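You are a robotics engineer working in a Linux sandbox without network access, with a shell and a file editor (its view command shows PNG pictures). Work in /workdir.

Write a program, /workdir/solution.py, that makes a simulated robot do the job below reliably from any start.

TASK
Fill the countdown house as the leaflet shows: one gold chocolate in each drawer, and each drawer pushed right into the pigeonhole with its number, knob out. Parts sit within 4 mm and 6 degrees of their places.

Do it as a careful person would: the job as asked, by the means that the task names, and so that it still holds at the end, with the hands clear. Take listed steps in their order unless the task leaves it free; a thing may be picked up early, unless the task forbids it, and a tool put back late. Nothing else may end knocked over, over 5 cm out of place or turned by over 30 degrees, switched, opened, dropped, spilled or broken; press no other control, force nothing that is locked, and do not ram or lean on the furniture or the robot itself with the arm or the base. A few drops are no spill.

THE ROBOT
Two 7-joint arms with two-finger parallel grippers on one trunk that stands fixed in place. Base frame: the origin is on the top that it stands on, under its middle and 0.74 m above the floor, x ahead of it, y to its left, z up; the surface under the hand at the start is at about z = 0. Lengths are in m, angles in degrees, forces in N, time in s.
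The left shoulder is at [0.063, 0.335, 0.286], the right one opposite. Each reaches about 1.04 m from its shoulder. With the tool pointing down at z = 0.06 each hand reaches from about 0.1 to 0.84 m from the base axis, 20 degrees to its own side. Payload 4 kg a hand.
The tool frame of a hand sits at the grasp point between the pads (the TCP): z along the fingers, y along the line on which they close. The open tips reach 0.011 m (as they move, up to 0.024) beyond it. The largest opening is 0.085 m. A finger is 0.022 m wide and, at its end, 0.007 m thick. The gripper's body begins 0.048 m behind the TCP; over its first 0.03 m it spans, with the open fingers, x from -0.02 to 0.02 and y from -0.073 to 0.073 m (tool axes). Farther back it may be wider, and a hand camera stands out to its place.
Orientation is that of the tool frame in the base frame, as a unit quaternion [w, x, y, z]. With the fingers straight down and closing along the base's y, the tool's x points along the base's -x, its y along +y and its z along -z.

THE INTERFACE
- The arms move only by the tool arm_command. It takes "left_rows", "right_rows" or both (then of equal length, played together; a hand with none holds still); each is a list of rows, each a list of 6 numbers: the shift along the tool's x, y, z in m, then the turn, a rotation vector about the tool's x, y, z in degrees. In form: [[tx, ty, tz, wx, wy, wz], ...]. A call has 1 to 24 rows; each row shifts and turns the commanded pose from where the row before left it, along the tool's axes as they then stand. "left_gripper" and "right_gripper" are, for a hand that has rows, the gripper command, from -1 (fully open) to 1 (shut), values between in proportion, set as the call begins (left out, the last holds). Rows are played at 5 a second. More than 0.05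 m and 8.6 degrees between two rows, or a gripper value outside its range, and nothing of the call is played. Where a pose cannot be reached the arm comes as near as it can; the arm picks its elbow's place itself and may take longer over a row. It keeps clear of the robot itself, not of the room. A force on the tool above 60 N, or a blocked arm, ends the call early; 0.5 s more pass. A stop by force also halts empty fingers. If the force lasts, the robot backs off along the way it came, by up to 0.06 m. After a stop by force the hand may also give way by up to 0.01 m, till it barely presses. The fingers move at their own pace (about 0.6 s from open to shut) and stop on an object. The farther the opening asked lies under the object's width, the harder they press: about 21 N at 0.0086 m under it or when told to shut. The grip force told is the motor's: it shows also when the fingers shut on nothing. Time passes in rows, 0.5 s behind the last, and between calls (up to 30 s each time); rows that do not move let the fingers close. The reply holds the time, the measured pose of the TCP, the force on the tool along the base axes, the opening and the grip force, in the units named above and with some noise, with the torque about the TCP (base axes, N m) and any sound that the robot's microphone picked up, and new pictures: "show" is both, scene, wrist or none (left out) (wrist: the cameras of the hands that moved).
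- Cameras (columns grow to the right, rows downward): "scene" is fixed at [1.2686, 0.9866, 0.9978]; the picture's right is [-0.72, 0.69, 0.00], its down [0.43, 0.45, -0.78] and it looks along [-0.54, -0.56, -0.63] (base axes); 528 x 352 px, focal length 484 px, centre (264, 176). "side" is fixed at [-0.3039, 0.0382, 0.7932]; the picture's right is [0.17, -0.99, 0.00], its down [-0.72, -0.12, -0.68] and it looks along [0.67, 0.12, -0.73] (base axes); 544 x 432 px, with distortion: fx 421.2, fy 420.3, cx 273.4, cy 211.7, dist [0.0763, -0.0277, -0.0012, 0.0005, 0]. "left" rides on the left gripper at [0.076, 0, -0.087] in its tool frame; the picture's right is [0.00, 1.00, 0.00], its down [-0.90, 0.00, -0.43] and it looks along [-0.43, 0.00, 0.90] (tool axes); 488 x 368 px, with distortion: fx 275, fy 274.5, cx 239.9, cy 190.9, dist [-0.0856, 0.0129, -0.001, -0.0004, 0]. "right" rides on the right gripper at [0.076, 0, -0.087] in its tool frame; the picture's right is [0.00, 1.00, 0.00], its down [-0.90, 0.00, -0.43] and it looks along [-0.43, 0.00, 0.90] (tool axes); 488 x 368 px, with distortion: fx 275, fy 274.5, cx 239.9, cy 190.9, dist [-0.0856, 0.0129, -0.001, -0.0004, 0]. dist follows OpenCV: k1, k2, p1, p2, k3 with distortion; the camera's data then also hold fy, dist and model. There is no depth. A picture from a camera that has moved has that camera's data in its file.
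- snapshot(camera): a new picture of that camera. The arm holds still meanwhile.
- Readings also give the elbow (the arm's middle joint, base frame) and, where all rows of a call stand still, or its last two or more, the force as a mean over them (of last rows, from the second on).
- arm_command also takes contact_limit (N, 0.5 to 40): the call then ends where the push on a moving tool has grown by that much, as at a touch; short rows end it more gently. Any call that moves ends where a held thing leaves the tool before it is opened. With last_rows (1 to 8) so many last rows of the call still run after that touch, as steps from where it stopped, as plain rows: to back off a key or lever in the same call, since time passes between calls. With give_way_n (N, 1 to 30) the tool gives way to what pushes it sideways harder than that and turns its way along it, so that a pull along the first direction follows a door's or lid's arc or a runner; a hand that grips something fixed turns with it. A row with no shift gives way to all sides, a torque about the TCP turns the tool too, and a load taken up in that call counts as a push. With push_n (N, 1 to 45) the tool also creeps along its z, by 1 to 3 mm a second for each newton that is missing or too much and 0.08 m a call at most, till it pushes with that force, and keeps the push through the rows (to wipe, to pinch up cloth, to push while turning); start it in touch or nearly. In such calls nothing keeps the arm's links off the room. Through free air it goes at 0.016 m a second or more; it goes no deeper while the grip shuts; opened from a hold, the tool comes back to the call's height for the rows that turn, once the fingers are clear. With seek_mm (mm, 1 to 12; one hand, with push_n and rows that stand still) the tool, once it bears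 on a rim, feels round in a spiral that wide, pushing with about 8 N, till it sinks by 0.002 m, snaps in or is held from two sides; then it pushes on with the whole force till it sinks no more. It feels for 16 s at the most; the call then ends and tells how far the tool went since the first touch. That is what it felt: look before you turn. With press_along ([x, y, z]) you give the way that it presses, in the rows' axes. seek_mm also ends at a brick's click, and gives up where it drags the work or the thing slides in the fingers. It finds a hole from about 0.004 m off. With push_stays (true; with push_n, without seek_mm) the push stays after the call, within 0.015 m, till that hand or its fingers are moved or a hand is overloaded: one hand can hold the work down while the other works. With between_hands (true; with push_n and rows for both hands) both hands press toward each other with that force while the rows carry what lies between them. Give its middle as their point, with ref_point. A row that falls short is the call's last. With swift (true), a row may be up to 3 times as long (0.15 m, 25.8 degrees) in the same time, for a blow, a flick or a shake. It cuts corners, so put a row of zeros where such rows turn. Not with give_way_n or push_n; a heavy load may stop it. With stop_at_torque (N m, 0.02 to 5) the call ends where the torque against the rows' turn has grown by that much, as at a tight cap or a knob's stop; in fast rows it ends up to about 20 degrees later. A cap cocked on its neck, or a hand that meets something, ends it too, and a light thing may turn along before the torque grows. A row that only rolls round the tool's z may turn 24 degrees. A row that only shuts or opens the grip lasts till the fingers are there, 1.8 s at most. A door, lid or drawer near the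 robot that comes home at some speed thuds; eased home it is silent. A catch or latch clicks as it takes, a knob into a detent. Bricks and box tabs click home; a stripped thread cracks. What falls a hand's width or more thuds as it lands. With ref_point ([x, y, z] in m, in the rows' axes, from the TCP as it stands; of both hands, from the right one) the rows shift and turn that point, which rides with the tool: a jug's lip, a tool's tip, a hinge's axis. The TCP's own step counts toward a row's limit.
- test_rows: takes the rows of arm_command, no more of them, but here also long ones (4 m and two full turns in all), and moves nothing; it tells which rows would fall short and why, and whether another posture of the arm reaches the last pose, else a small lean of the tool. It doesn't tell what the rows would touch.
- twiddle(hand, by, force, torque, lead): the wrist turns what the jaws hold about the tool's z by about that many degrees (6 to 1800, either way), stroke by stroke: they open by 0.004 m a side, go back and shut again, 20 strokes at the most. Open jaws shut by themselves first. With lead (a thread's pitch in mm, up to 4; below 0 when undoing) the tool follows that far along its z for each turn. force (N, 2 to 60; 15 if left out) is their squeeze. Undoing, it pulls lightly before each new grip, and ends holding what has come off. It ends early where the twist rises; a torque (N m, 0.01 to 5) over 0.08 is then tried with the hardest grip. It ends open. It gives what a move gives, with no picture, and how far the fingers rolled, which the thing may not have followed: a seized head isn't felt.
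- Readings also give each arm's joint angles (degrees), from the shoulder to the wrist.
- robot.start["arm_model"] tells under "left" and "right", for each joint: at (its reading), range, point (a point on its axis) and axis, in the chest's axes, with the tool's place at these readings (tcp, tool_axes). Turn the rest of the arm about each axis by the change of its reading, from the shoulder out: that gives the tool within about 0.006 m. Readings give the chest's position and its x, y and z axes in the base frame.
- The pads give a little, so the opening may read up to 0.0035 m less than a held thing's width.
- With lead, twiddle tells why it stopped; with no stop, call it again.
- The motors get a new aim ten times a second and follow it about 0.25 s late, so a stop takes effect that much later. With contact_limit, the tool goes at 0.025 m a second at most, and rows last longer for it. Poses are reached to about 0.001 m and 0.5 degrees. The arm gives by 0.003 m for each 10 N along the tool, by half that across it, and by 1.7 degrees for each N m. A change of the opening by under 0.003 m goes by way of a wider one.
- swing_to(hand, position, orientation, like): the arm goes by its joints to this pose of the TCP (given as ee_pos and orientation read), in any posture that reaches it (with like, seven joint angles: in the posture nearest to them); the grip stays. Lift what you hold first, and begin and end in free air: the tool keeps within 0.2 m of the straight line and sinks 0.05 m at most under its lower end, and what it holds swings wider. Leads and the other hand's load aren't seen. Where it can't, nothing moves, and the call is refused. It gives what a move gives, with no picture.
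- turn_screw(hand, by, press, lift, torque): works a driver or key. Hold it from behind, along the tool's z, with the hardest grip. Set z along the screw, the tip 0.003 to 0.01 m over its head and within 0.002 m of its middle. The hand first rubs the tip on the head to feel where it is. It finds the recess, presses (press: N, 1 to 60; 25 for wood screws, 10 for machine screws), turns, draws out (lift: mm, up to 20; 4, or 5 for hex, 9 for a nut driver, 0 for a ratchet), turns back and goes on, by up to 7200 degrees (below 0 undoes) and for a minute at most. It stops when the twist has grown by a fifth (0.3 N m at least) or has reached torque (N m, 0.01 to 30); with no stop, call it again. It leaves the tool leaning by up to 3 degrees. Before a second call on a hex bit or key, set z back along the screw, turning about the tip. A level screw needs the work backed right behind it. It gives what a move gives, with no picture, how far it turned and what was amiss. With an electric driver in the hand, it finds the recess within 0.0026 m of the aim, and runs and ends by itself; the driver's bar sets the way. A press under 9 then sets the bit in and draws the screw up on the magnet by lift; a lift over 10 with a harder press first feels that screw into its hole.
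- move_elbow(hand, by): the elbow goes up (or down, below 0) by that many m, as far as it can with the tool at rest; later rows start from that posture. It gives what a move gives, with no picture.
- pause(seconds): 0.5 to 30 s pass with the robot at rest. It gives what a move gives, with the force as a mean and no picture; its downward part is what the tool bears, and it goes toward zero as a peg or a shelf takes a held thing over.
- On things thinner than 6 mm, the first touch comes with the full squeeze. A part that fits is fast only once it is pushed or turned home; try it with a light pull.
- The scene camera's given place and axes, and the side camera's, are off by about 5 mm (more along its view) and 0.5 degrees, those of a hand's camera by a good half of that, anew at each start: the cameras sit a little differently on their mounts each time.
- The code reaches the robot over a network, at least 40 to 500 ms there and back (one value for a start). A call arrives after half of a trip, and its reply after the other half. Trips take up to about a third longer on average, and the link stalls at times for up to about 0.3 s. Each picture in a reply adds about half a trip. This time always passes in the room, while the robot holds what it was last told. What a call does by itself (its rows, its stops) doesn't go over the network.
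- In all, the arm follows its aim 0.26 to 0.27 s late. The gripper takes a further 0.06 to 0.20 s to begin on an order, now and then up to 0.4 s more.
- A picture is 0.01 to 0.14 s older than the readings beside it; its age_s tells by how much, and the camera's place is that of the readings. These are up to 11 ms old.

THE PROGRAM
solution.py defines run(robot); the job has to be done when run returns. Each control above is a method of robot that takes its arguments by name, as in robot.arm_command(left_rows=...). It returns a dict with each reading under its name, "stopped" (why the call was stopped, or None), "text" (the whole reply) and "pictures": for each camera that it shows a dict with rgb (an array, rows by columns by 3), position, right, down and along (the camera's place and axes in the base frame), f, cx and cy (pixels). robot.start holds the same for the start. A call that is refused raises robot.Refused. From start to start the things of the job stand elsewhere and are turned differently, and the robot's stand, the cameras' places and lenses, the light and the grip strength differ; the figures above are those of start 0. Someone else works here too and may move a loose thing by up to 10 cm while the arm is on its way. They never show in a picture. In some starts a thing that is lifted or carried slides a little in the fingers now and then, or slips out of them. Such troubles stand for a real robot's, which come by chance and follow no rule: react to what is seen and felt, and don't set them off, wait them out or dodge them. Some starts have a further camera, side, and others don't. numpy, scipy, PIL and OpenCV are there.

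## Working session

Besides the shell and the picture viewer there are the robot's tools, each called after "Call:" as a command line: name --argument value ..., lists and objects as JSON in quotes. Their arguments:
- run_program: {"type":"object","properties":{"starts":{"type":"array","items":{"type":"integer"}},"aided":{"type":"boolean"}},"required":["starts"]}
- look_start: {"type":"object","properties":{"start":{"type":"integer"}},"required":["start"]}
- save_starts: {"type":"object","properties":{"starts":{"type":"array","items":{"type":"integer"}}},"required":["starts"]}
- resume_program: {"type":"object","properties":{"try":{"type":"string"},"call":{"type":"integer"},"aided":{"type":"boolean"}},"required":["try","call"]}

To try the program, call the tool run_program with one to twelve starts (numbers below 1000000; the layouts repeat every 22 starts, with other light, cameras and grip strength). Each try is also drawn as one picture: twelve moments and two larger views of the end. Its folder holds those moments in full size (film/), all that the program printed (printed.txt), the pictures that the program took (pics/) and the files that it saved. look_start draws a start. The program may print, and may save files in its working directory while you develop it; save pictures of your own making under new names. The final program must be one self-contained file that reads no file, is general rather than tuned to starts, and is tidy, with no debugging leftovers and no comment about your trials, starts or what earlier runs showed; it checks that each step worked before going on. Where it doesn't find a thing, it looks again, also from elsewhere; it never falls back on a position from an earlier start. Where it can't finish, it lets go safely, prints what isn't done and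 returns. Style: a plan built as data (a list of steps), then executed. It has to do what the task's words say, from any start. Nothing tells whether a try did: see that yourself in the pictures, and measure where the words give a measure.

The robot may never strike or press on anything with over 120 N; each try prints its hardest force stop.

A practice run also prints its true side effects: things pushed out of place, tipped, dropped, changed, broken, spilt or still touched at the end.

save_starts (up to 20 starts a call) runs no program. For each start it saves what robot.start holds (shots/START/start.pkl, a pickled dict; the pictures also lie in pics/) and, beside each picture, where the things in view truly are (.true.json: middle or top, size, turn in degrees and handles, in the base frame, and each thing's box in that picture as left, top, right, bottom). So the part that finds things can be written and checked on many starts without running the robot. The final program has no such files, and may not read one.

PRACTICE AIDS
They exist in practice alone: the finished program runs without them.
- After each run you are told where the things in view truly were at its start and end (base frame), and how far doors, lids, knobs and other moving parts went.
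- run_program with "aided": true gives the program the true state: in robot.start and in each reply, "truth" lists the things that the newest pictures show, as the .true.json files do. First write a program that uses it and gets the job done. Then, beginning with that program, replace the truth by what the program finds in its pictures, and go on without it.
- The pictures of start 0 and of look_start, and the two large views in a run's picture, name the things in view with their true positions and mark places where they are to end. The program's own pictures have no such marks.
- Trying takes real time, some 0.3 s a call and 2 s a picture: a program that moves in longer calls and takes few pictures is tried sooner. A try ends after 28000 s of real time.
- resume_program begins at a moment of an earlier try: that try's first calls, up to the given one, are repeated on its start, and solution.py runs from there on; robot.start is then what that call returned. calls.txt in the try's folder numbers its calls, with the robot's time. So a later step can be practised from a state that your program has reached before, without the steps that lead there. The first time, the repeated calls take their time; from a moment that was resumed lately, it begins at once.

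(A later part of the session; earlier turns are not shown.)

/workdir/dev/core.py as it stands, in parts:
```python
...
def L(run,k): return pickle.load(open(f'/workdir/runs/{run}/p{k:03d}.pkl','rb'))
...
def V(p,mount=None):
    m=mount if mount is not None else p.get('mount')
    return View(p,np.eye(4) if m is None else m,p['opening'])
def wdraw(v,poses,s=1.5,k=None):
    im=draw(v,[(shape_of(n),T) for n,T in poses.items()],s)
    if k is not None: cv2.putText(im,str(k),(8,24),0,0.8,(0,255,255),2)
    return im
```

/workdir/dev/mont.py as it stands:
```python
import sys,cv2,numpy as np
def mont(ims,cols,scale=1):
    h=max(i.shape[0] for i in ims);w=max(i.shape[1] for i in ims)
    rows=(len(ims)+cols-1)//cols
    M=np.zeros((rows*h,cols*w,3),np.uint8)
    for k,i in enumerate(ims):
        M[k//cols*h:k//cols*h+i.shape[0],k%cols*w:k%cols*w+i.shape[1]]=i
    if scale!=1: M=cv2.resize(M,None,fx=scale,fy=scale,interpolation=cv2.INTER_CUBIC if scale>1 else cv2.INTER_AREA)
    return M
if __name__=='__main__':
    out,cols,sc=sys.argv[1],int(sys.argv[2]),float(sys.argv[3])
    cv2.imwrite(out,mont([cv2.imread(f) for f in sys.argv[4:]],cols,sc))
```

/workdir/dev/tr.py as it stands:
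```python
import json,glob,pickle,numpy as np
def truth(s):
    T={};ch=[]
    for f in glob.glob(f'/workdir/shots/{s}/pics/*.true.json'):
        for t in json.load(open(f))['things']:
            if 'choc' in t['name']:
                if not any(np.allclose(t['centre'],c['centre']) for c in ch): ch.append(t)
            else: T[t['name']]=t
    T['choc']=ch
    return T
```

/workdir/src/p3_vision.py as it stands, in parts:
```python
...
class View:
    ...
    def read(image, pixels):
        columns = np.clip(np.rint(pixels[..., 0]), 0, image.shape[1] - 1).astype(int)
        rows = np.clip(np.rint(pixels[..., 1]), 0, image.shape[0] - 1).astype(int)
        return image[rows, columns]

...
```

Call:
run_program --starts '[2,7,9]' --aided true

```text
start 2: the program ran to its end; ended at 122 s after 58 calls; force stops 1, the hardest at 60 N; side effects: cd sweet2 broken; cd sweet3 broken; cd sweet4 broken; cd drawer7 is still touched; picture: runs/012_start2/film.png
truly, at the start (base frame, m): countdown house middle [0.249, -0.138, 0.109], turned 126.0 degrees; red little drawer middle [0.548, -0.41, 0.021], turned 149.0 degrees; gold chocolate middle [0.315, 0.142, 0.015], turned 126.0 degrees; orange little drawer middle [0.615, -0.117, 0.021], turned 140.0 degrees; gold chocolate middle [0.284, 0.186, 0.015], turned 166.0 degrees; yellow little drawer middle [0.401, -0.056, 0.021], turned 104.0 degrees; gold chocolate middle [0.252, 0.23, 0.015], turned -154.0 degrees; green little drawer middle [0.735, -0.288, 0.021], turned 150.0 degrees; gold chocolate middle [0.22, 0.273, 0.015], turned -114.0 degrees; teal little drawer middle [0.512, -0.011, 0.021], turned 156.0 degrees; gold chocolate middle [0.27, 0.109, 0.015], turned -74.0 degrees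; blue little drawer middle [0.518, -0.293, 0.021], turned 154.0 degrees; gold chocolate middle [0.238, 0.153, 0.015], turned -34.0 degrees; purple little drawer middle [0.648, -0.244, 0.021], turned 97.0 degrees; gold chocolate middle [0.207, 0.197, 0.015], turned 6.0 degrees; pink little drawer middle [0.622, -0.47, 0.021], turned 161.0 degrees
truly, at the end (base frame, m): countdown house middle [0.249, -0.138, 0.109], turned 126.0 degrees; red little drawer middle [0.548, -0.41, 0.021], turned 149.0 degrees; gold chocolate middle [0.608, -0.125, 0.015], turned -103.0 degrees; orange little drawer middle [0.615, -0.117, 0.021], turned 140.0 degrees; gold chocolate middle [0.285, 0.2, 0.012], turned 148.0 degrees; yellow little drawer middle [0.319, 0.18, 0.025], turned 130.0 degrees; gold chocolate middle [0.252, 0.267, 0.013], turned -167.0 degrees; green little drawer middle [0.735, -0.288, 0.021], turned 150.0 degrees; gold chocolate middle [0.272, 0.113, 0.018], turned 151.0 degrees; teal little drawer middle [0.268, 0.247, 0.036], turned -159.0 degrees; gold chocolate middle [0.263, 0.17, 0.015], turned -97.0 degrees; blue little drawer middle [0.255, 0.115, 0.025], turned -74.0 degrees; gold chocolate middle [0.239, 0.17, 0.015], turned -34.0 degrees; purple little drawer middle [0.65, -0.244, 0.091], turned 97.0 degrees; gold chocolate middle [0.208, 0.215, 0.015], turned 6.0 degrees; pink little drawer middle [0.622, -0.47, 0.021], turned 161.0 degrees
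yellow 0 27 0 (array([ 0.6,  0.3, -0.9]), True, 22.6) (23.2, 0.1) choc [-1.1 -0.5 69.5] drawer moved [ 1.6 -0.5  0.   0.   0.  -1. ]
teal 0 30 0 (array([ 0.9, -1.1,  1. ]), False, 22.8) (23.5, 0.0) choc [ 0.4 -0.1 70.5] drawer moved [ 0.8 -1.8  0.   0.   0.   0. ]
orange 0 27 90 (array([ -1.1,  -0.8, -26. ]), True, 22.7) (26.9, 0.0) choc [0.2 1.6 0.5] drawer moved [0. 0. 0. 0. 0. 0.]
blue 8 27 0 (array([-0.6,  0.3, -7.7]), False, 23.1) (25.2, 0.0) choc [ 0.1 -0.1 69.5] drawer moved [-1.3  0.5  0.   0.   0.   0. ]
purple 0 34 0 (array([0.7, 1.2, 1.8]), False, 19.7) (22.700000000000003, 0.1) choc [123.2  18.2   0.5] drawer moved [-0.2 -2.   0.   0.   0.   0. ]

start 7: the program ran to its end; ended at 127 s after 58 calls; force stops 1, the hardest at 77 N; side effects: cd sweet2 broken; cd sweet3 broken; cd sweet4 is still touched; cd drawer7 is still touched; picture: runs/012_start7/film.png
truly, at the start (base frame, m): countdown house middle [0.258, -0.152, 0.109], turned 121.0 degrees; red little drawer middle [0.43, -0.283, 0.021], turned 154.0 degrees; gold chocolate middle [0.308, 0.148, 0.015], turned 138.0 degrees; orange little drawer middle [0.62, -0.142, 0.021], turned 117.0 degrees; gold chocolate middle [0.268, 0.184, 0.015], turned 178.0 degrees; yellow little drawer middle [0.44, -0.124, 0.021], turned 131.0 degrees; gold chocolate middle [0.228, 0.22, 0.015], turned -142.0 degrees; green little drawer middle [0.732, -0.403, 0.021], turned 113.0 degrees; gold chocolate middle [0.187, 0.256, 0.015], turned -102.0 degrees; teal little drawer middle [0.525, -0.029, 0.021], turned 139.0 degrees; gold chocolate middle [0.271, 0.107, 0.015], turned -62.0 degrees; blue little drawer middle [0.555, -0.262, 0.021], turned 126.0 degrees; gold chocolate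 middle [0.231, 0.143, 0.015], turned -22.0 degrees; purple little drawer middle [0.718, -0.233, 0.021], turned 132.0 degrees; gold chocolate middle [0.191, 0.179, 0.015], turned 18.0 degrees; pink little drawer middle [0.607, -0.359, 0.021], turned 125.0 degrees
truly, at the end (base frame, m): countdown house middle [0.258, -0.152, 0.109], turned 121.0 degrees; red little drawer middle [0.43, -0.283, 0.021], turned 154.0 degrees; gold chocolate middle [0.611, -0.145, 0.015], turned -144.0 degrees; orange little drawer middle [0.619, -0.142, 0.021], turned 117.0 degrees; gold chocolate middle [0.395, 0.126, 0.013], turned 163.0 degrees; yellow little drawer middle [0.411, 0.09, 0.025], turned 137.0 degrees; gold chocolate middle [0.318, 0.174, 0.013], turned -142.0 degrees; green little drawer middle [0.732, -0.403, 0.021], turned 113.0 degrees; gold chocolate middle [0.713, -0.238, 0.085], turned -92.0 degrees; teal little drawer middle [0.345, 0.119, 0.025], turned -91.0 degrees; gold chocolate middle [0.36, 0.061, 0.015], turned -62.0 degrees; blue little drawer middle [0.298, 0.105, 0.043], turned -176.0 degrees; gold chocolate middle [0.321, 0.068, 0.015], turned -57.0 degrees; purple little drawer middle [0.718, -0.233, 0.091], turned 132.0 degrees; gold chocolate middle [0.28, 0.134, 0.015], turned 17.0 degrees; pink little drawer middle [0.607, -0.359, 0.021], turned 125.0 degrees
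yellow 0 27 0 (array([ 1. , -0.1,  1.2]), True, 22.7) (23.099999999999998, 0.0) choc [-0.6 -0.5 68.5] drawer moved [1.4 0.1 0.  0.  0.  0. ]
teal 0 30 0 (array([ 0.4, -0.3,  1.8]), True, 22.8) (22.8, 0.0) choc [ 1.3  0.1 70.5] drawer moved [-2.2 -0.6  0.   0.   0.   0. ]
orange 0 27 90 (array([  0.6,  -1.4, -26.4]), True, 22.5) (26.700000000000003, 0.1) choc [ 1.  -0.5  0.5] drawer moved [0.5 0.9 0.  0.  0.  0. ]
blue 8 27 0 (array([-0.8, -1.1, -8.7]), False, 22.4) (24.7, 0.0) choc [ 0.7  0.4 68.5] drawer moved [0. 0. 0. 0. 0. 0.]
purple 0 34 0 (array([ -0.1,  -1.4, -11.3]), True, 21.1) (32.300000000000004, 0.1) choc [-0.4 -1.9 70.5] drawer moved [0. 0. 0. 0. 0. 0.]

start 9: the program ran to its end; ended at 123 s after 57 calls; force stops 1, the hardest at 71 N; side effects: cd sweet2 broken; cd sweet3 broken; cd sweet4 broken; cd drawer7 is still touched; picture: runs/012_start9/film.png
truly, at the start (base frame, m): countdown house middle [0.227, -0.138, 0.109], turned 138.0 degrees; red little drawer middle [0.547, -0.359, 0.021], turned 141.0 degrees; gold chocolate middle [0.354, 0.08, 0.015], turned 142.0 degrees; orange little drawer middle [0.6, -0.143, 0.021], turned 149.0 degrees; gold chocolate middle [0.311, 0.113, 0.015], turned -178.0 degrees; yellow little drawer middle [0.435, -0.15, 0.021], turned 149.0 degrees; gold chocolate middle [0.269, 0.146, 0.015], turned -138.0 degrees; green little drawer middle [0.74, -0.244, 0.021], turned 134.0 degrees; gold chocolate middle [0.226, 0.18, 0.015], turned -98.0 degrees; teal little drawer middle [0.399, -0.041, 0.021], turned 128.0 degrees; gold chocolate middle [0.319, 0.036, 0.015], turned -58.0 degrees; blue little drawer middle [0.453, -0.26, 0.021], turned 125.0 degrees; gold chocolate middle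 [0.277, 0.069, 0.015], turned -18.0 degrees; purple little drawer middle [0.62, -0.233, 0.021], turned 134.0 degrees; gold chocolate middle [0.234, 0.102, 0.015], turned 22.0 degrees; pink little drawer middle [0.686, -0.412, 0.021], turned 132.0 degrees
truly, at the end (base frame, m): countdown house middle [0.229, -0.141, 0.109], turned 135.0 degrees; red little drawer middle [0.547, -0.359, 0.021], turned 141.0 degrees; gold chocolate middle [0.338, 0.093, 0.019], turned 104.0 degrees; orange little drawer middle [0.6, -0.143, 0.021], turned 149.0 degrees; gold chocolate middle [0.322, 0.138, 0.012], turned -175.0 degrees; yellow little drawer middle [0.349, 0.106, 0.025], turned 103.0 degrees; gold chocolate middle [0.265, 0.169, 0.013], turned -137.0 degrees; green little drawer middle [0.74, -0.244, 0.021], turned 134.0 degrees; gold chocolate middle [0.334, 0.021, 0.023], turned -122.0 degrees; teal little drawer middle [0.277, 0.149, 0.037], turned -126.0 degrees; gold chocolate middle [0.32, 0.058, 0.015], turned -65.0 degrees; blue little drawer middle [0.353, 0.035, 0.035], turned 131.0 degrees; gold chocolate middle [0.28, 0.081, 0.015], turned -18.0 degrees; purple little drawer middle [0.621, -0.233, 0.091], turned 134.0 degrees; gold chocolate middle [0.237, 0.113, 0.015], turned 23.0 degrees; pink little drawer middle [0.686, -0.412, 0.021], turned 132.0 degrees
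yellow 0 27 0 (array([ 1.8, -0.3, -1.1]), True, 22.5) (23.099999999999998, 0.0) choc [-2.9 -0.3 70.5] drawer moved [0. 0. 0. 0. 0. 0.]
teal 0 30 0 (array([ 0.7, -0.7, -0.2]), False, 19.0) (23.2, 0.0) choc [108.4   7.9   0.5] drawer moved [ 0.8 -0.6  0.   0.   0.   0. ]
orange 0 27 90 (array([  1.4,  -1.2, -26. ]), True, 19.6) (26.8, 0.1) choc [332.5 -16.9   0.5] drawer moved [0. 0. 0. 0. 0. 0.]
blue 8 27 0 (array([ 0.9,  0.2, -8.1]), False, 22.0) (25.7, 0.0) choc [ 3.5 -0.5 69.5] drawer moved [0. 0. 0. 0. 0. 0.]
purple 0 34 0 (array([-1.6, -0.6,  0.1]), False, 19.3) (23.400000000000002, 0.0) choc [382.8  20.3   8.5] drawer moved [-1.4 -0.   0.   0.   0.   0. ]
```

```bash
cd /workdir/runs; for d in 011_start2 011_start6 012_start2 012_start7 012_start9; do echo $d $(stat -c '%w' $d/log.txt | cut -c12-19) $(stat -c '%y' $d/log.txt | cut -c12-19); done; cd ../dev; python - <<'E'
exec(open('/workdir/dev/core.py').read())
ims=[wdraw(V(L('012_start2',k)),{},1.3,k) for k in (0,1,2,6,9,10)]
cv2.imwrite('a.png',mont(ims,3))
E
```

```text
011_start2 05:06:52 05:10:56
011_start6 05:06:52 05:10:41
012_start2 05:12:38 05:15:16
012_start7 05:12:37 05:15:45
012_start9 05:12:39 05:15:11
```

View /workdir/dev/a.png

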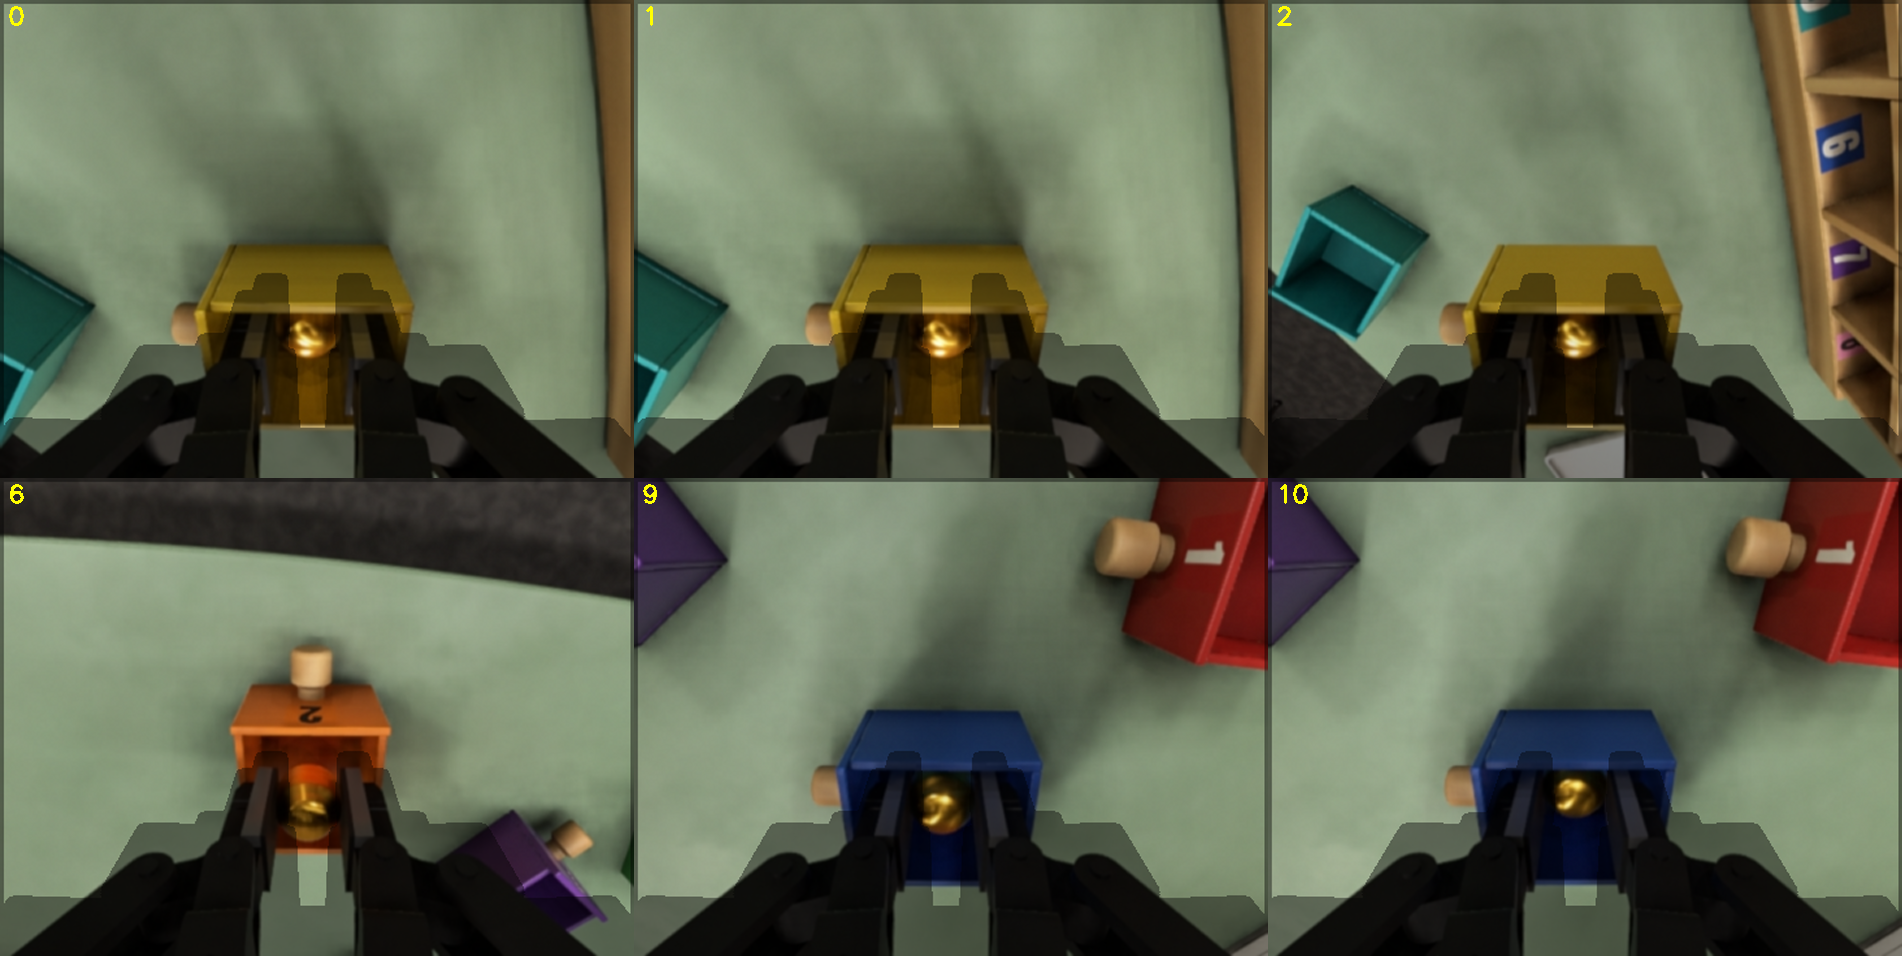

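```bash
cd /workdir; ls; ls src dev; wc -l src/*.py; cat src/p1_geometry.py src/p2_things.py
```

```text
dev
pics
runs
shots
solution.py
src
start0
dev:
a.png
b.png
c.png
core.py
core0.py
debug.py
dims.py
dims2.py
e1.py
e2.py
e3.py
e4.py
e5.py
e6.py
e7.py
ed.py
lib0.py
mk.sh
mont.py
mounts.pkl
o1.txt
o2.txt
pm.py
rect.py
show.py
t1.py
t10.py
t2.py
t3.py
t4.py
t5.py
t6.py
t7.py
t8.py
t9.py
top.py
tr.py
tt.py
v1.py
v2.py
v3.py
v4.py

src:
p1_geometry.py
p2_things.py
p3_vision.py
p4_world.py
p5_arms.py
p6_station.py
p7_plans.py
p8_job.py
  169 src/p1_geometry.py
  186 src/p2_things.py
  378 src/p3_vision.py
  109 src/p4_world.py
  220 src/p5_arms.py
  112 src/p6_station.py
  209 src/p7_plans.py
  183 src/p8_job.py
 1566 total
"""Fill the countdown house: a chocolate into each drawer, each drawer into its pigeonhole.

Lengths are in metres and angles in degrees. Poses are 4 x 4 matrices in the base frame.
The house and the drawers have x to the right, y away from their front and z up.
"""
import itertools
from contextlib import contextmanager
from dataclasses import dataclass, replace

import cv2
import numpy as np
from scipy.spatial.transform import Rotation

MM = 0.001
UP = np.array([0.0, 0.0, 1.0])
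HANDS = ("left", "right")


# ---------------------------------------------------------------- geometry

def turn(x=0.0, y=0.0, z=0.0):
    """The pose that turns by a rotation vector."""
    pose = np.eye(4)
    pose[:3, :3] = cv2.Rodrigues(np.radians([x, y, z], dtype=float))[0]
    return pose


def shift(x=0.0, y=0.0, z=0.0):
    pose = np.eye(4)
    pose[:3, 3] = x, y, z
    return pose


def nudge(six):
    """The pose of a shift in millimetres and a turn in degrees."""
    return shift(*np.asarray(six[:3]) * MM) @ turn(*six[3:])


def on_table(x, y, yaw):
    return shift(x, y) @ turn(z=yaw)


def inverse(pose):
    out = np.eye(4)
    out[:3, :3] = pose[:3, :3].T
    out[:3, 3] = -pose[:3, :3].T @ pose[:3, 3]
    return out


def apply(pose, points):
    return np.asarray(points) @ pose[:3, :3].T + pose[:3, 3]


def yaw_of(pose):
    return np.degrees(np.arctan2(pose[1, 0], pose[0, 0]))


def turn_between(a, b):
    """The rotation vector from pose a to pose b, in a's axes."""
    return Rotation.from_matrix(a[:3, :3].T @ b[:3, :3]).as_rotvec(degrees=True)


def apart(a, b):
    """Distance and angle between two poses."""
    return np.linalg.norm(a[:3, 3] - b[:3, 3]), np.linalg.norm(turn_between(a, b))


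def blend(a, b, part):
    out = a @ turn(*turn_between(a, b) * part)
    out[:3, 3] = a[:3, 3] + (b[:3, 3] - a[:3, 3]) * part
    return out


def wrap(angle):
    return (angle + 180.0) % 360.0 - 180.0


def unit(vectors):
    return vectors / (np.linalg.norm(vectors, axis=-1, keepdims=True) + 1e-12)


def raised(pose, height):
    return shift(z=height) @ pose


def spun(pose, middle, angle):
    """The pose turned about the upright line through its point `middle`."""
    pivot = apply(pose, middle)
    return shift(*pivot) @ turn(z=angle) @ shift(*-pivot) @ pose


def between(poses, stride=0.04, angle=8.0):
    """Poses in small steps along straight lines through these, without the first."""
    steps = []
    for a, b in zip(poses, poses[1:]):
        count = int(np.ceil(max(*np.divide(apart(a, b), (stride, angle)), 1e-6)))
        steps += [blend(a, b, (k + 1) / count) for k in range(count)]
    return steps


class Blocks:
    """Boxes, each with its pose and its half sizes."""

    def __init__(self, poses=np.zeros((0, 4, 4)), halves=np.zeros((0, 3))):
        self.poses, self.halves = poses, halves

    def __add__(self, other):
        return Blocks(np.vstack([self.poses, other.poses]), np.vstack([self.halves, other.halves]))

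    def at(self, poses):
        """These boxes moved to a pose, or to each of several."""
        poses = np.reshape(poses, (-1, 1, 4, 4))
        return Blocks((poses @ self.poses).reshape(-1, 4, 4), np.tile(self.halves, (len(poses), 1)))

    def grown(self, margin):
        return Blocks(self.poses, self.halves + margin)

    def corners(self):
        local = self.halves[:, None] * list(itertools.product((-1, 1), repeat=3))
        return local @ self.poses[:, :3, :3].transpose(0, 2, 1) + self.poses[:, None, :3, 3]

    def local(self, points):
        return (np.reshape(points, (1, -1, 3)) - self.poses[:, None, :3, 3]) @ self.poses[:, :3, :3]

    def contain(self, points):
        return (np.abs(self.local(points)) <= self.halves[:, None]).all(axis=2).any(axis=0)

    def hide(self, points, eye):
        """Which of the points lie behind or in a box, seen from `eye`."""
        start, half = self.local(eye), self.halves[:, None] - 0.1 * MM
        way = self.local(points) - start
        way[np.abs(way) < 1e-9] = 1e-9
        one, two = (-half - start) / way, (half - start) / way
        enter, leave = np.minimum(one, two).max(axis=2), np.maximum(one, two).min(axis=2)
        return ((enter < leave) & (enter < 1) & (leave > 0)).any(axis=0)

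    def gap(self, other, far=0.03):
        """The least gap between these boxes and the others, up to `far`; below 0 they overlap."""
        over = np.abs(other.local(self.poses[:, :3, 3])) - other.halves[:, None]
        j, i = np.nonzero(over.max(axis=2) < np.linalg.norm(self.halves, axis=1) + far)
        a, b = self.poses[i, :3, :3], other.poses[j, :3, :3]
        faces = [turned.transpose(0, 2, 1) for turned in (a, b)]
        crossed = np.cross(faces[0][:, :, None], faces[1][:, None]).reshape(-1, 9, 3)
        axes = unit(np.concatenate(faces + [crossed + 1e-6], axis=1))
        offset = (other.poses[j] - self.poses[i])[:, :3, 3:]
        gaps = (np.abs(axes @ offset) - np.abs(axes @ a) @ self.halves[i, :, None]
                - np.abs(axes @ b) @ other.halves[j, :, None])
        return gaps.max(axis=1).min(initial=far)


def boxes(*ranges, frame=np.eye(4)):
    """Blocks from their x, y and z ranges in millimetres, in the axes of `frame`."""
    ranges = np.array(ranges, float) * MM
    return Blocks(np.array([frame @ shift(*middle) for middle in ranges.mean(axis=2)]),
                  np.ptp(ranges, axis=2) / 2)


def rod(a, b, radius):
    """A square block round the line from a to b."""
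    along = unit(np.subtract(b, a))
    across = unit(np.cross(along, (0.1, 0.9, 0.2)))
    pose = shift(*np.add(a, b) / 2)
    pose[:3, :3] = np.array([across, np.cross(along, across), along]).T
    return Blocks(pose[None], np.array([[radius, radius, np.linalg.norm(np.subtract(b, a)) / 2]]))


NOTHING = Blocks()


# ---------------------------------------------------------------- the things

# The leaflet's order, which is that of the numbers on drawers and pigeonholes.
COLOURS = ("red", "orange", "yellow", "green", "teal", "blue", "purple", "pink")

# Hue from, hue to, least and most saturation, least brightness.
PAINT = {
    "red": (-6, 15, 0.36, 1, 0.10), "orange": (17, 38, 0.45, 1, 0.15),
    "yellow": (40, 66, 0.38, 1, 0.15), "green": (102, 138, 0.29, 1, 0.06),
    "teal": (155, 198, 0.27, 1, 0.06), "blue": (205, 240, 0.25, 1, 0.07),
    "purple": (250, 300, 0.20, 1, 0.06), "pink": (-36, -3, 0.15, 0.62, 0.22),
    "gold": (24, 54, 0.45, 1, 0.12), "wood": (24, 54, 0.22, 0.66, 0.18),
    "navy": (180, 250, 0.10, 1, 0.04), "white": (-180, 180, 0, 0.22, 0.50),
    "table": (66, 160, 0.10, 0.29, 0.20),
}
TABLE_TINT = np.array([0.885, 1, 0.83], np.float32)     # the colours are balanced on the table


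def chain(*corners):
    return list(zip(corners, corners[1:]))


def mirrored(edges):
    return list(edges) + [tuple((-x, y, z) for x, y, z in edge) for edge in edges]


def grid(xs, ys, zs, frame=np.eye(4)):
    return apply(frame, np.array(list(itertools.product(xs, ys, zs)), float) * MM)


class Shape:
    """A thing's blocks, points along its edges, and points of known paint on its surface."""

    def __init__(self, blocks, edges, spacing, painted):
        self.blocks, self.painted = blocks, painted
        points, ways = [], []
        for a, b in np.array(edges, float) * MM:
            count = max(1, int(np.linalg.norm(b - a) / (spacing * MM)))
            points += [a + (b - a) * (k + 1) / (count + 1) for k in range(count)]
            ways += [unit(b - a)] * count
        self.points, self.ways = np.array(points), np.array(ways)

    def edges(self, eye):
        """The edge points that show from `eye`, and the directions of their edges."""
        seen = ~self.blocks.hide(self.points, eye)
        return self.points[seen], self.ways[seen]

    def paints(self, eye):
        return [(paint, points[~self.blocks.hide(points, eye)]) for paint, points in self.painted]


class Chocolate(Shape):
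    """A cylinder with a dome: its only edge is its outline."""

    RADIUS, HEIGHT = 12 * MM, 21 * MM
    PROFILE = np.array([(11.7, 0), (11.9, 11), (11.4, 12.6), (10.5, 14), (9.3, 15.5), (7.8, 17),
                        (6.1, 18.3), (4.3, 19.5), (1.8, 20.7)]) * MM        # radii and heights

    def __init__(self):
        ring = np.array([apply(turn(z=a), (9 * MM, 0, 11 * MM)) for a in range(0, 360, 30)])
        self.painted = [("gold", ring)]
        self.blocks = sum((boxes(((-11.1, 11.1), (-4.6, 4.6), (0, 21)), frame=turn(z=a))
                           for a in range(0, 180, 45)), NOTHING)

    def edges(self, eye):
        ray = unit(UP * self.HEIGHT / 2 - eye)
        across = unit(np.cross(ray, (1.0, 0.01, 0.0)))
        angles = np.radians(np.arange(0, 360, 10))[:, None]
        outward = np.cos(angles) * across + np.sin(angles) * np.cross(ray, across)
        rings = unit(outward * (1, 1, 0))[:, None] * self.PROFILE[:, :1] + UP * self.PROFILE[:, 1:]
        outermost = (rings * outward[:, None]).sum(axis=2).argmax(axis=1)
        return rings[np.arange(len(rings)), outermost], np.cross(ray, outward)

    def paints(self, eye):
        return self.painted


# A drawer's origin is the middle of its front's lower edge.
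DRAWER_WIDTH, DRAWER_LENGTH, DRAWER_RIM, DRAWER_FLOOR = 50 * MM, 57 * MM, 37 * MM, 3 * MM
DRAWER_MIDDLE = np.array([0, 28.5, 19]) * MM
DRAWER_HULL = boxes(((-25, 25), (0, 57), (0, 38)))
KNOB_WIDTH, KNOB_HEIGHT = 14 * MM, 15 * MM


def drawer_shape(colour):
    out, inner, top, rim = 24.8, 22.2, 40.3, 36.4
    blocks = boxes(((-out, out), (0, 2.8), (0, top)), ((-out, out), (54.1, 56.9), (0, rim)),
                   ((-out, -inner), (0, 56.9), (0, rim)), ((inner, out), (0, 56.9), (0, rim)),
                   ((-out, out), (0, 56.9), (0, 3.2)), ((-6.5, 6.5), (-18, 0), (8.5, 21.5)))
    edges = [((-out, y, z), (out, y, z)) for y, z in ((0, top), (0, 0), (56.9, rim), (56.9, 0))]
    edges += [((-inner, y, z), (inner, y, z)) for y, z in ((2.8, top), (54.1, rim), (54.1, 3.2))]
    edges += mirrored(chain((out, 5, rim), (out, 56.9, rim), (out, 56.9, 0), (out, 0, 0),
                            (out, 0, top)) + [((inner, 5, rim), (inner, 54.1, rim))])
    body = np.vstack([grid((-23.5, 23.5), (8, 22, 36, 50), (rim,)),
                      grid((-15, 0, 15), (1.5,), (top,)), grid((-15, 0, 15), (55.5,), (rim,)),
                      grid((-out, -inner, inner, out), (9, 29, 48), (9, 28)),
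                      grid((-17, 17), (0, 2.8, 54.1, 56.9), (9, 28)),
                      grid((-17, 17), (9, 29, 48), (0,))])
    knob = np.vstack([grid((-3, 3), (-10, -14), (8.5, 21.5)), grid((-3, 3), (-18,), (12, 18)),
                      grid((-6.5, 6.5), (-10, -14), (12, 18))])
    return Shape(blocks, edges, 5, [(colour, body), ("wood", knob)])


# The house's origin is the middle of its plinth's underside.
HOUSE_FRONT, HOLE_PITCH, HOLE_FLOORS, HOLE_HEIGHT = -50.5, 58, (85, 35), 45


def pigeonhole(colour):
    """Where a drawer sits in the house when it is right in."""
    row, column = divmod(COLOURS.index(colour), 4)
    return shift((column - 1.5) * HOLE_PITCH * MM, HOUSE_FRONT * MM, HOLE_FLOORS[row] * MM)


def house_shape():
    front, back, ridge, slope, eaves = HOUSE_FRONT, 12.4, 216.7, 0.63, 131.2
    blocks = boxes(((-132.7, 132.7), (front - 0.5, 53.4), (0, 34.8)),
                   ((-118.5, 118.5), (front - 0.7, back), (80, 84.7)),
                   ((-118.5, 118.5), (front, back), (129.3, 135)),
                   ((-118.5, 118.5), (back - 5, back), (35, 135)),
                   ((-80, 80), (front, back), (135, 160)), ((-40, 40), (front, back), (160, 186)))
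    edges, roof = [], []
    for wall in np.arange(-2, 3) * HOLE_PITCH:
        blocks += boxes(((wall - 2.8, wall + 2.8), (front, back), (35, 130)))
        edges += [((wall + side, front, z + 2), (wall + side, front, z + HOLE_HEIGHT))
                  for side in (-2.85, 2.85) for z in HOLE_FLOORS]
    for middle in (np.arange(4) - 1.5) * HOLE_PITCH:
        edges += [((middle - 27, front - y, z), (middle + 27, front - y, z))
                  for y, z in ((0.8, 80), (0.8, 84.7), (0, 129.3), (0, 135))]
    for side in (-1, 1):
        frame = shift(z=ridge * MM) @ turn(y=side * np.degrees(np.arctan(slope)))
        blocks += boxes(((0, side * 155), (front - 3.3, back + 2), (-5, 0)), frame=frame)
        roof.append(grid(side * np.linspace(10, 145, 7), (front + 4, -19, back - 4), (0,), frame))
    low = ridge - eaves * slope
    edges += mirrored(chain((0, front - 3.3, ridge), (eaves, front - 3.3, low),
                            (eaves, back + 2, low), (0, back + 2, ridge))
                      + [((0, front - 3.3, ridge - 6), (128, front - 3.3, ridge - 6 - 128 * slope))]
                      + chain((0, front - 0.5, 0), (132.7, front - 0.5, 0), (132.7, front - 0.5, 34.8),
                              (132.7, 53.4, 34.8), (0, 53.4, 34.8)))
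    wood = np.vstack([grid(np.linspace(-120, 120, 7), (front - 0.5, 53.4), (10, 25)),
                      grid(np.linspace(-120, 120, 7), (30, 45), (35,)),
                      grid((-133, 133), (-35, 0, 35), (10, 25)),
                      grid((-119, 119), (-35, 0), (55, 100))])
    gable = np.vstack([grid((-75, 75), (front,), (141, 150)), grid((-45, 45), (front,), (160,)),
                       grid((-20, 20), (front,), (183,))])
    return Shape(blocks, edges, 9, [("red", np.vstack(roof)), ("wood", wood), ("navy", gable)])


def leaflet_shape():
    """A card that leans back on a foot; its origin is the middle of its lower edge."""
    lean = turn(x=-30)
    corners = grid((-210, 210), (0,), (0, 297), lean)[[0, 1, 3, 2, 0]] / MM
    margin = np.vstack([grid((-204, 204), (0,), np.linspace(15, 285, 10), lean),
                        grid(np.linspace(-190, 190, 10), (0,), (4, 292), lean)])
    plan = grid(np.linspace(105, 185, 5), (0,), (25, 35), lean)
    blocks = (boxes(((-210, 210), (0, 25), (12, 297)), frame=lean)
              + boxes(((-210, 210), (20, 184), (0, 25)), ((-210, 210), (90, 184), (0, 140))))
    return Shape(blocks, chain(*corners), 15, [("white", margin), ("red", plan)])


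TRAY_FLOOR = 4 * MM
CHOCOLATE = Chocolate()
SHAPES = {colour: drawer_shape(colour) for colour in COLOURS}
SHAPES.update(house=house_shape(), leaflet=leaflet_shape(), chocolate=CHOCOLATE)

# The hand, in its tool frame.
CAMERA = shift(0.076, 0, -0.0866) @ turn(y=-25.5) @ turn(z=90)
HAND_BODY = boxes(((-58, -30), (-24, 24), (-120, -79)), ((64, 100), (-17, 17), (-114, -80)),
                  ((30, 82), (-48, 48), (-170, -138)), ((-38, 38), (-38, 38), (-170, -92)))


def fingertip(opening):
    """How far the fingertips reach beyond the tool point."""
    return np.sqrt(0.057 ** 2 - (opening / 2 - 0.005) ** 2) - 0.0326


def fingers(opening):
    tip, pad = fingertip(opening) / MM, opening / 2 / MM
    ranges = [((-11, 11), (pad, pad + 7), (tip - 37, tip)),
              ((-7.5, 7.5), (pad + 7, pad + 13), (tip - 37, tip - 6)),
              ((-14, 14), (pad, pad + 17), (tip - 50, tip - 37)),
              ((-15, 15), (pad / 2, pad + 31), (tip - 62, tip - 43)),
              ((-18, 18), (0, pad / 2 + 52), (-56, -44)),
              ((-20, 20), (0, pad / 4 + 63), (-92, -56))]
    return boxes(*[(x, np.multiply(side, y), z) for x, y, z in ranges for side in (-1, 1)])
```

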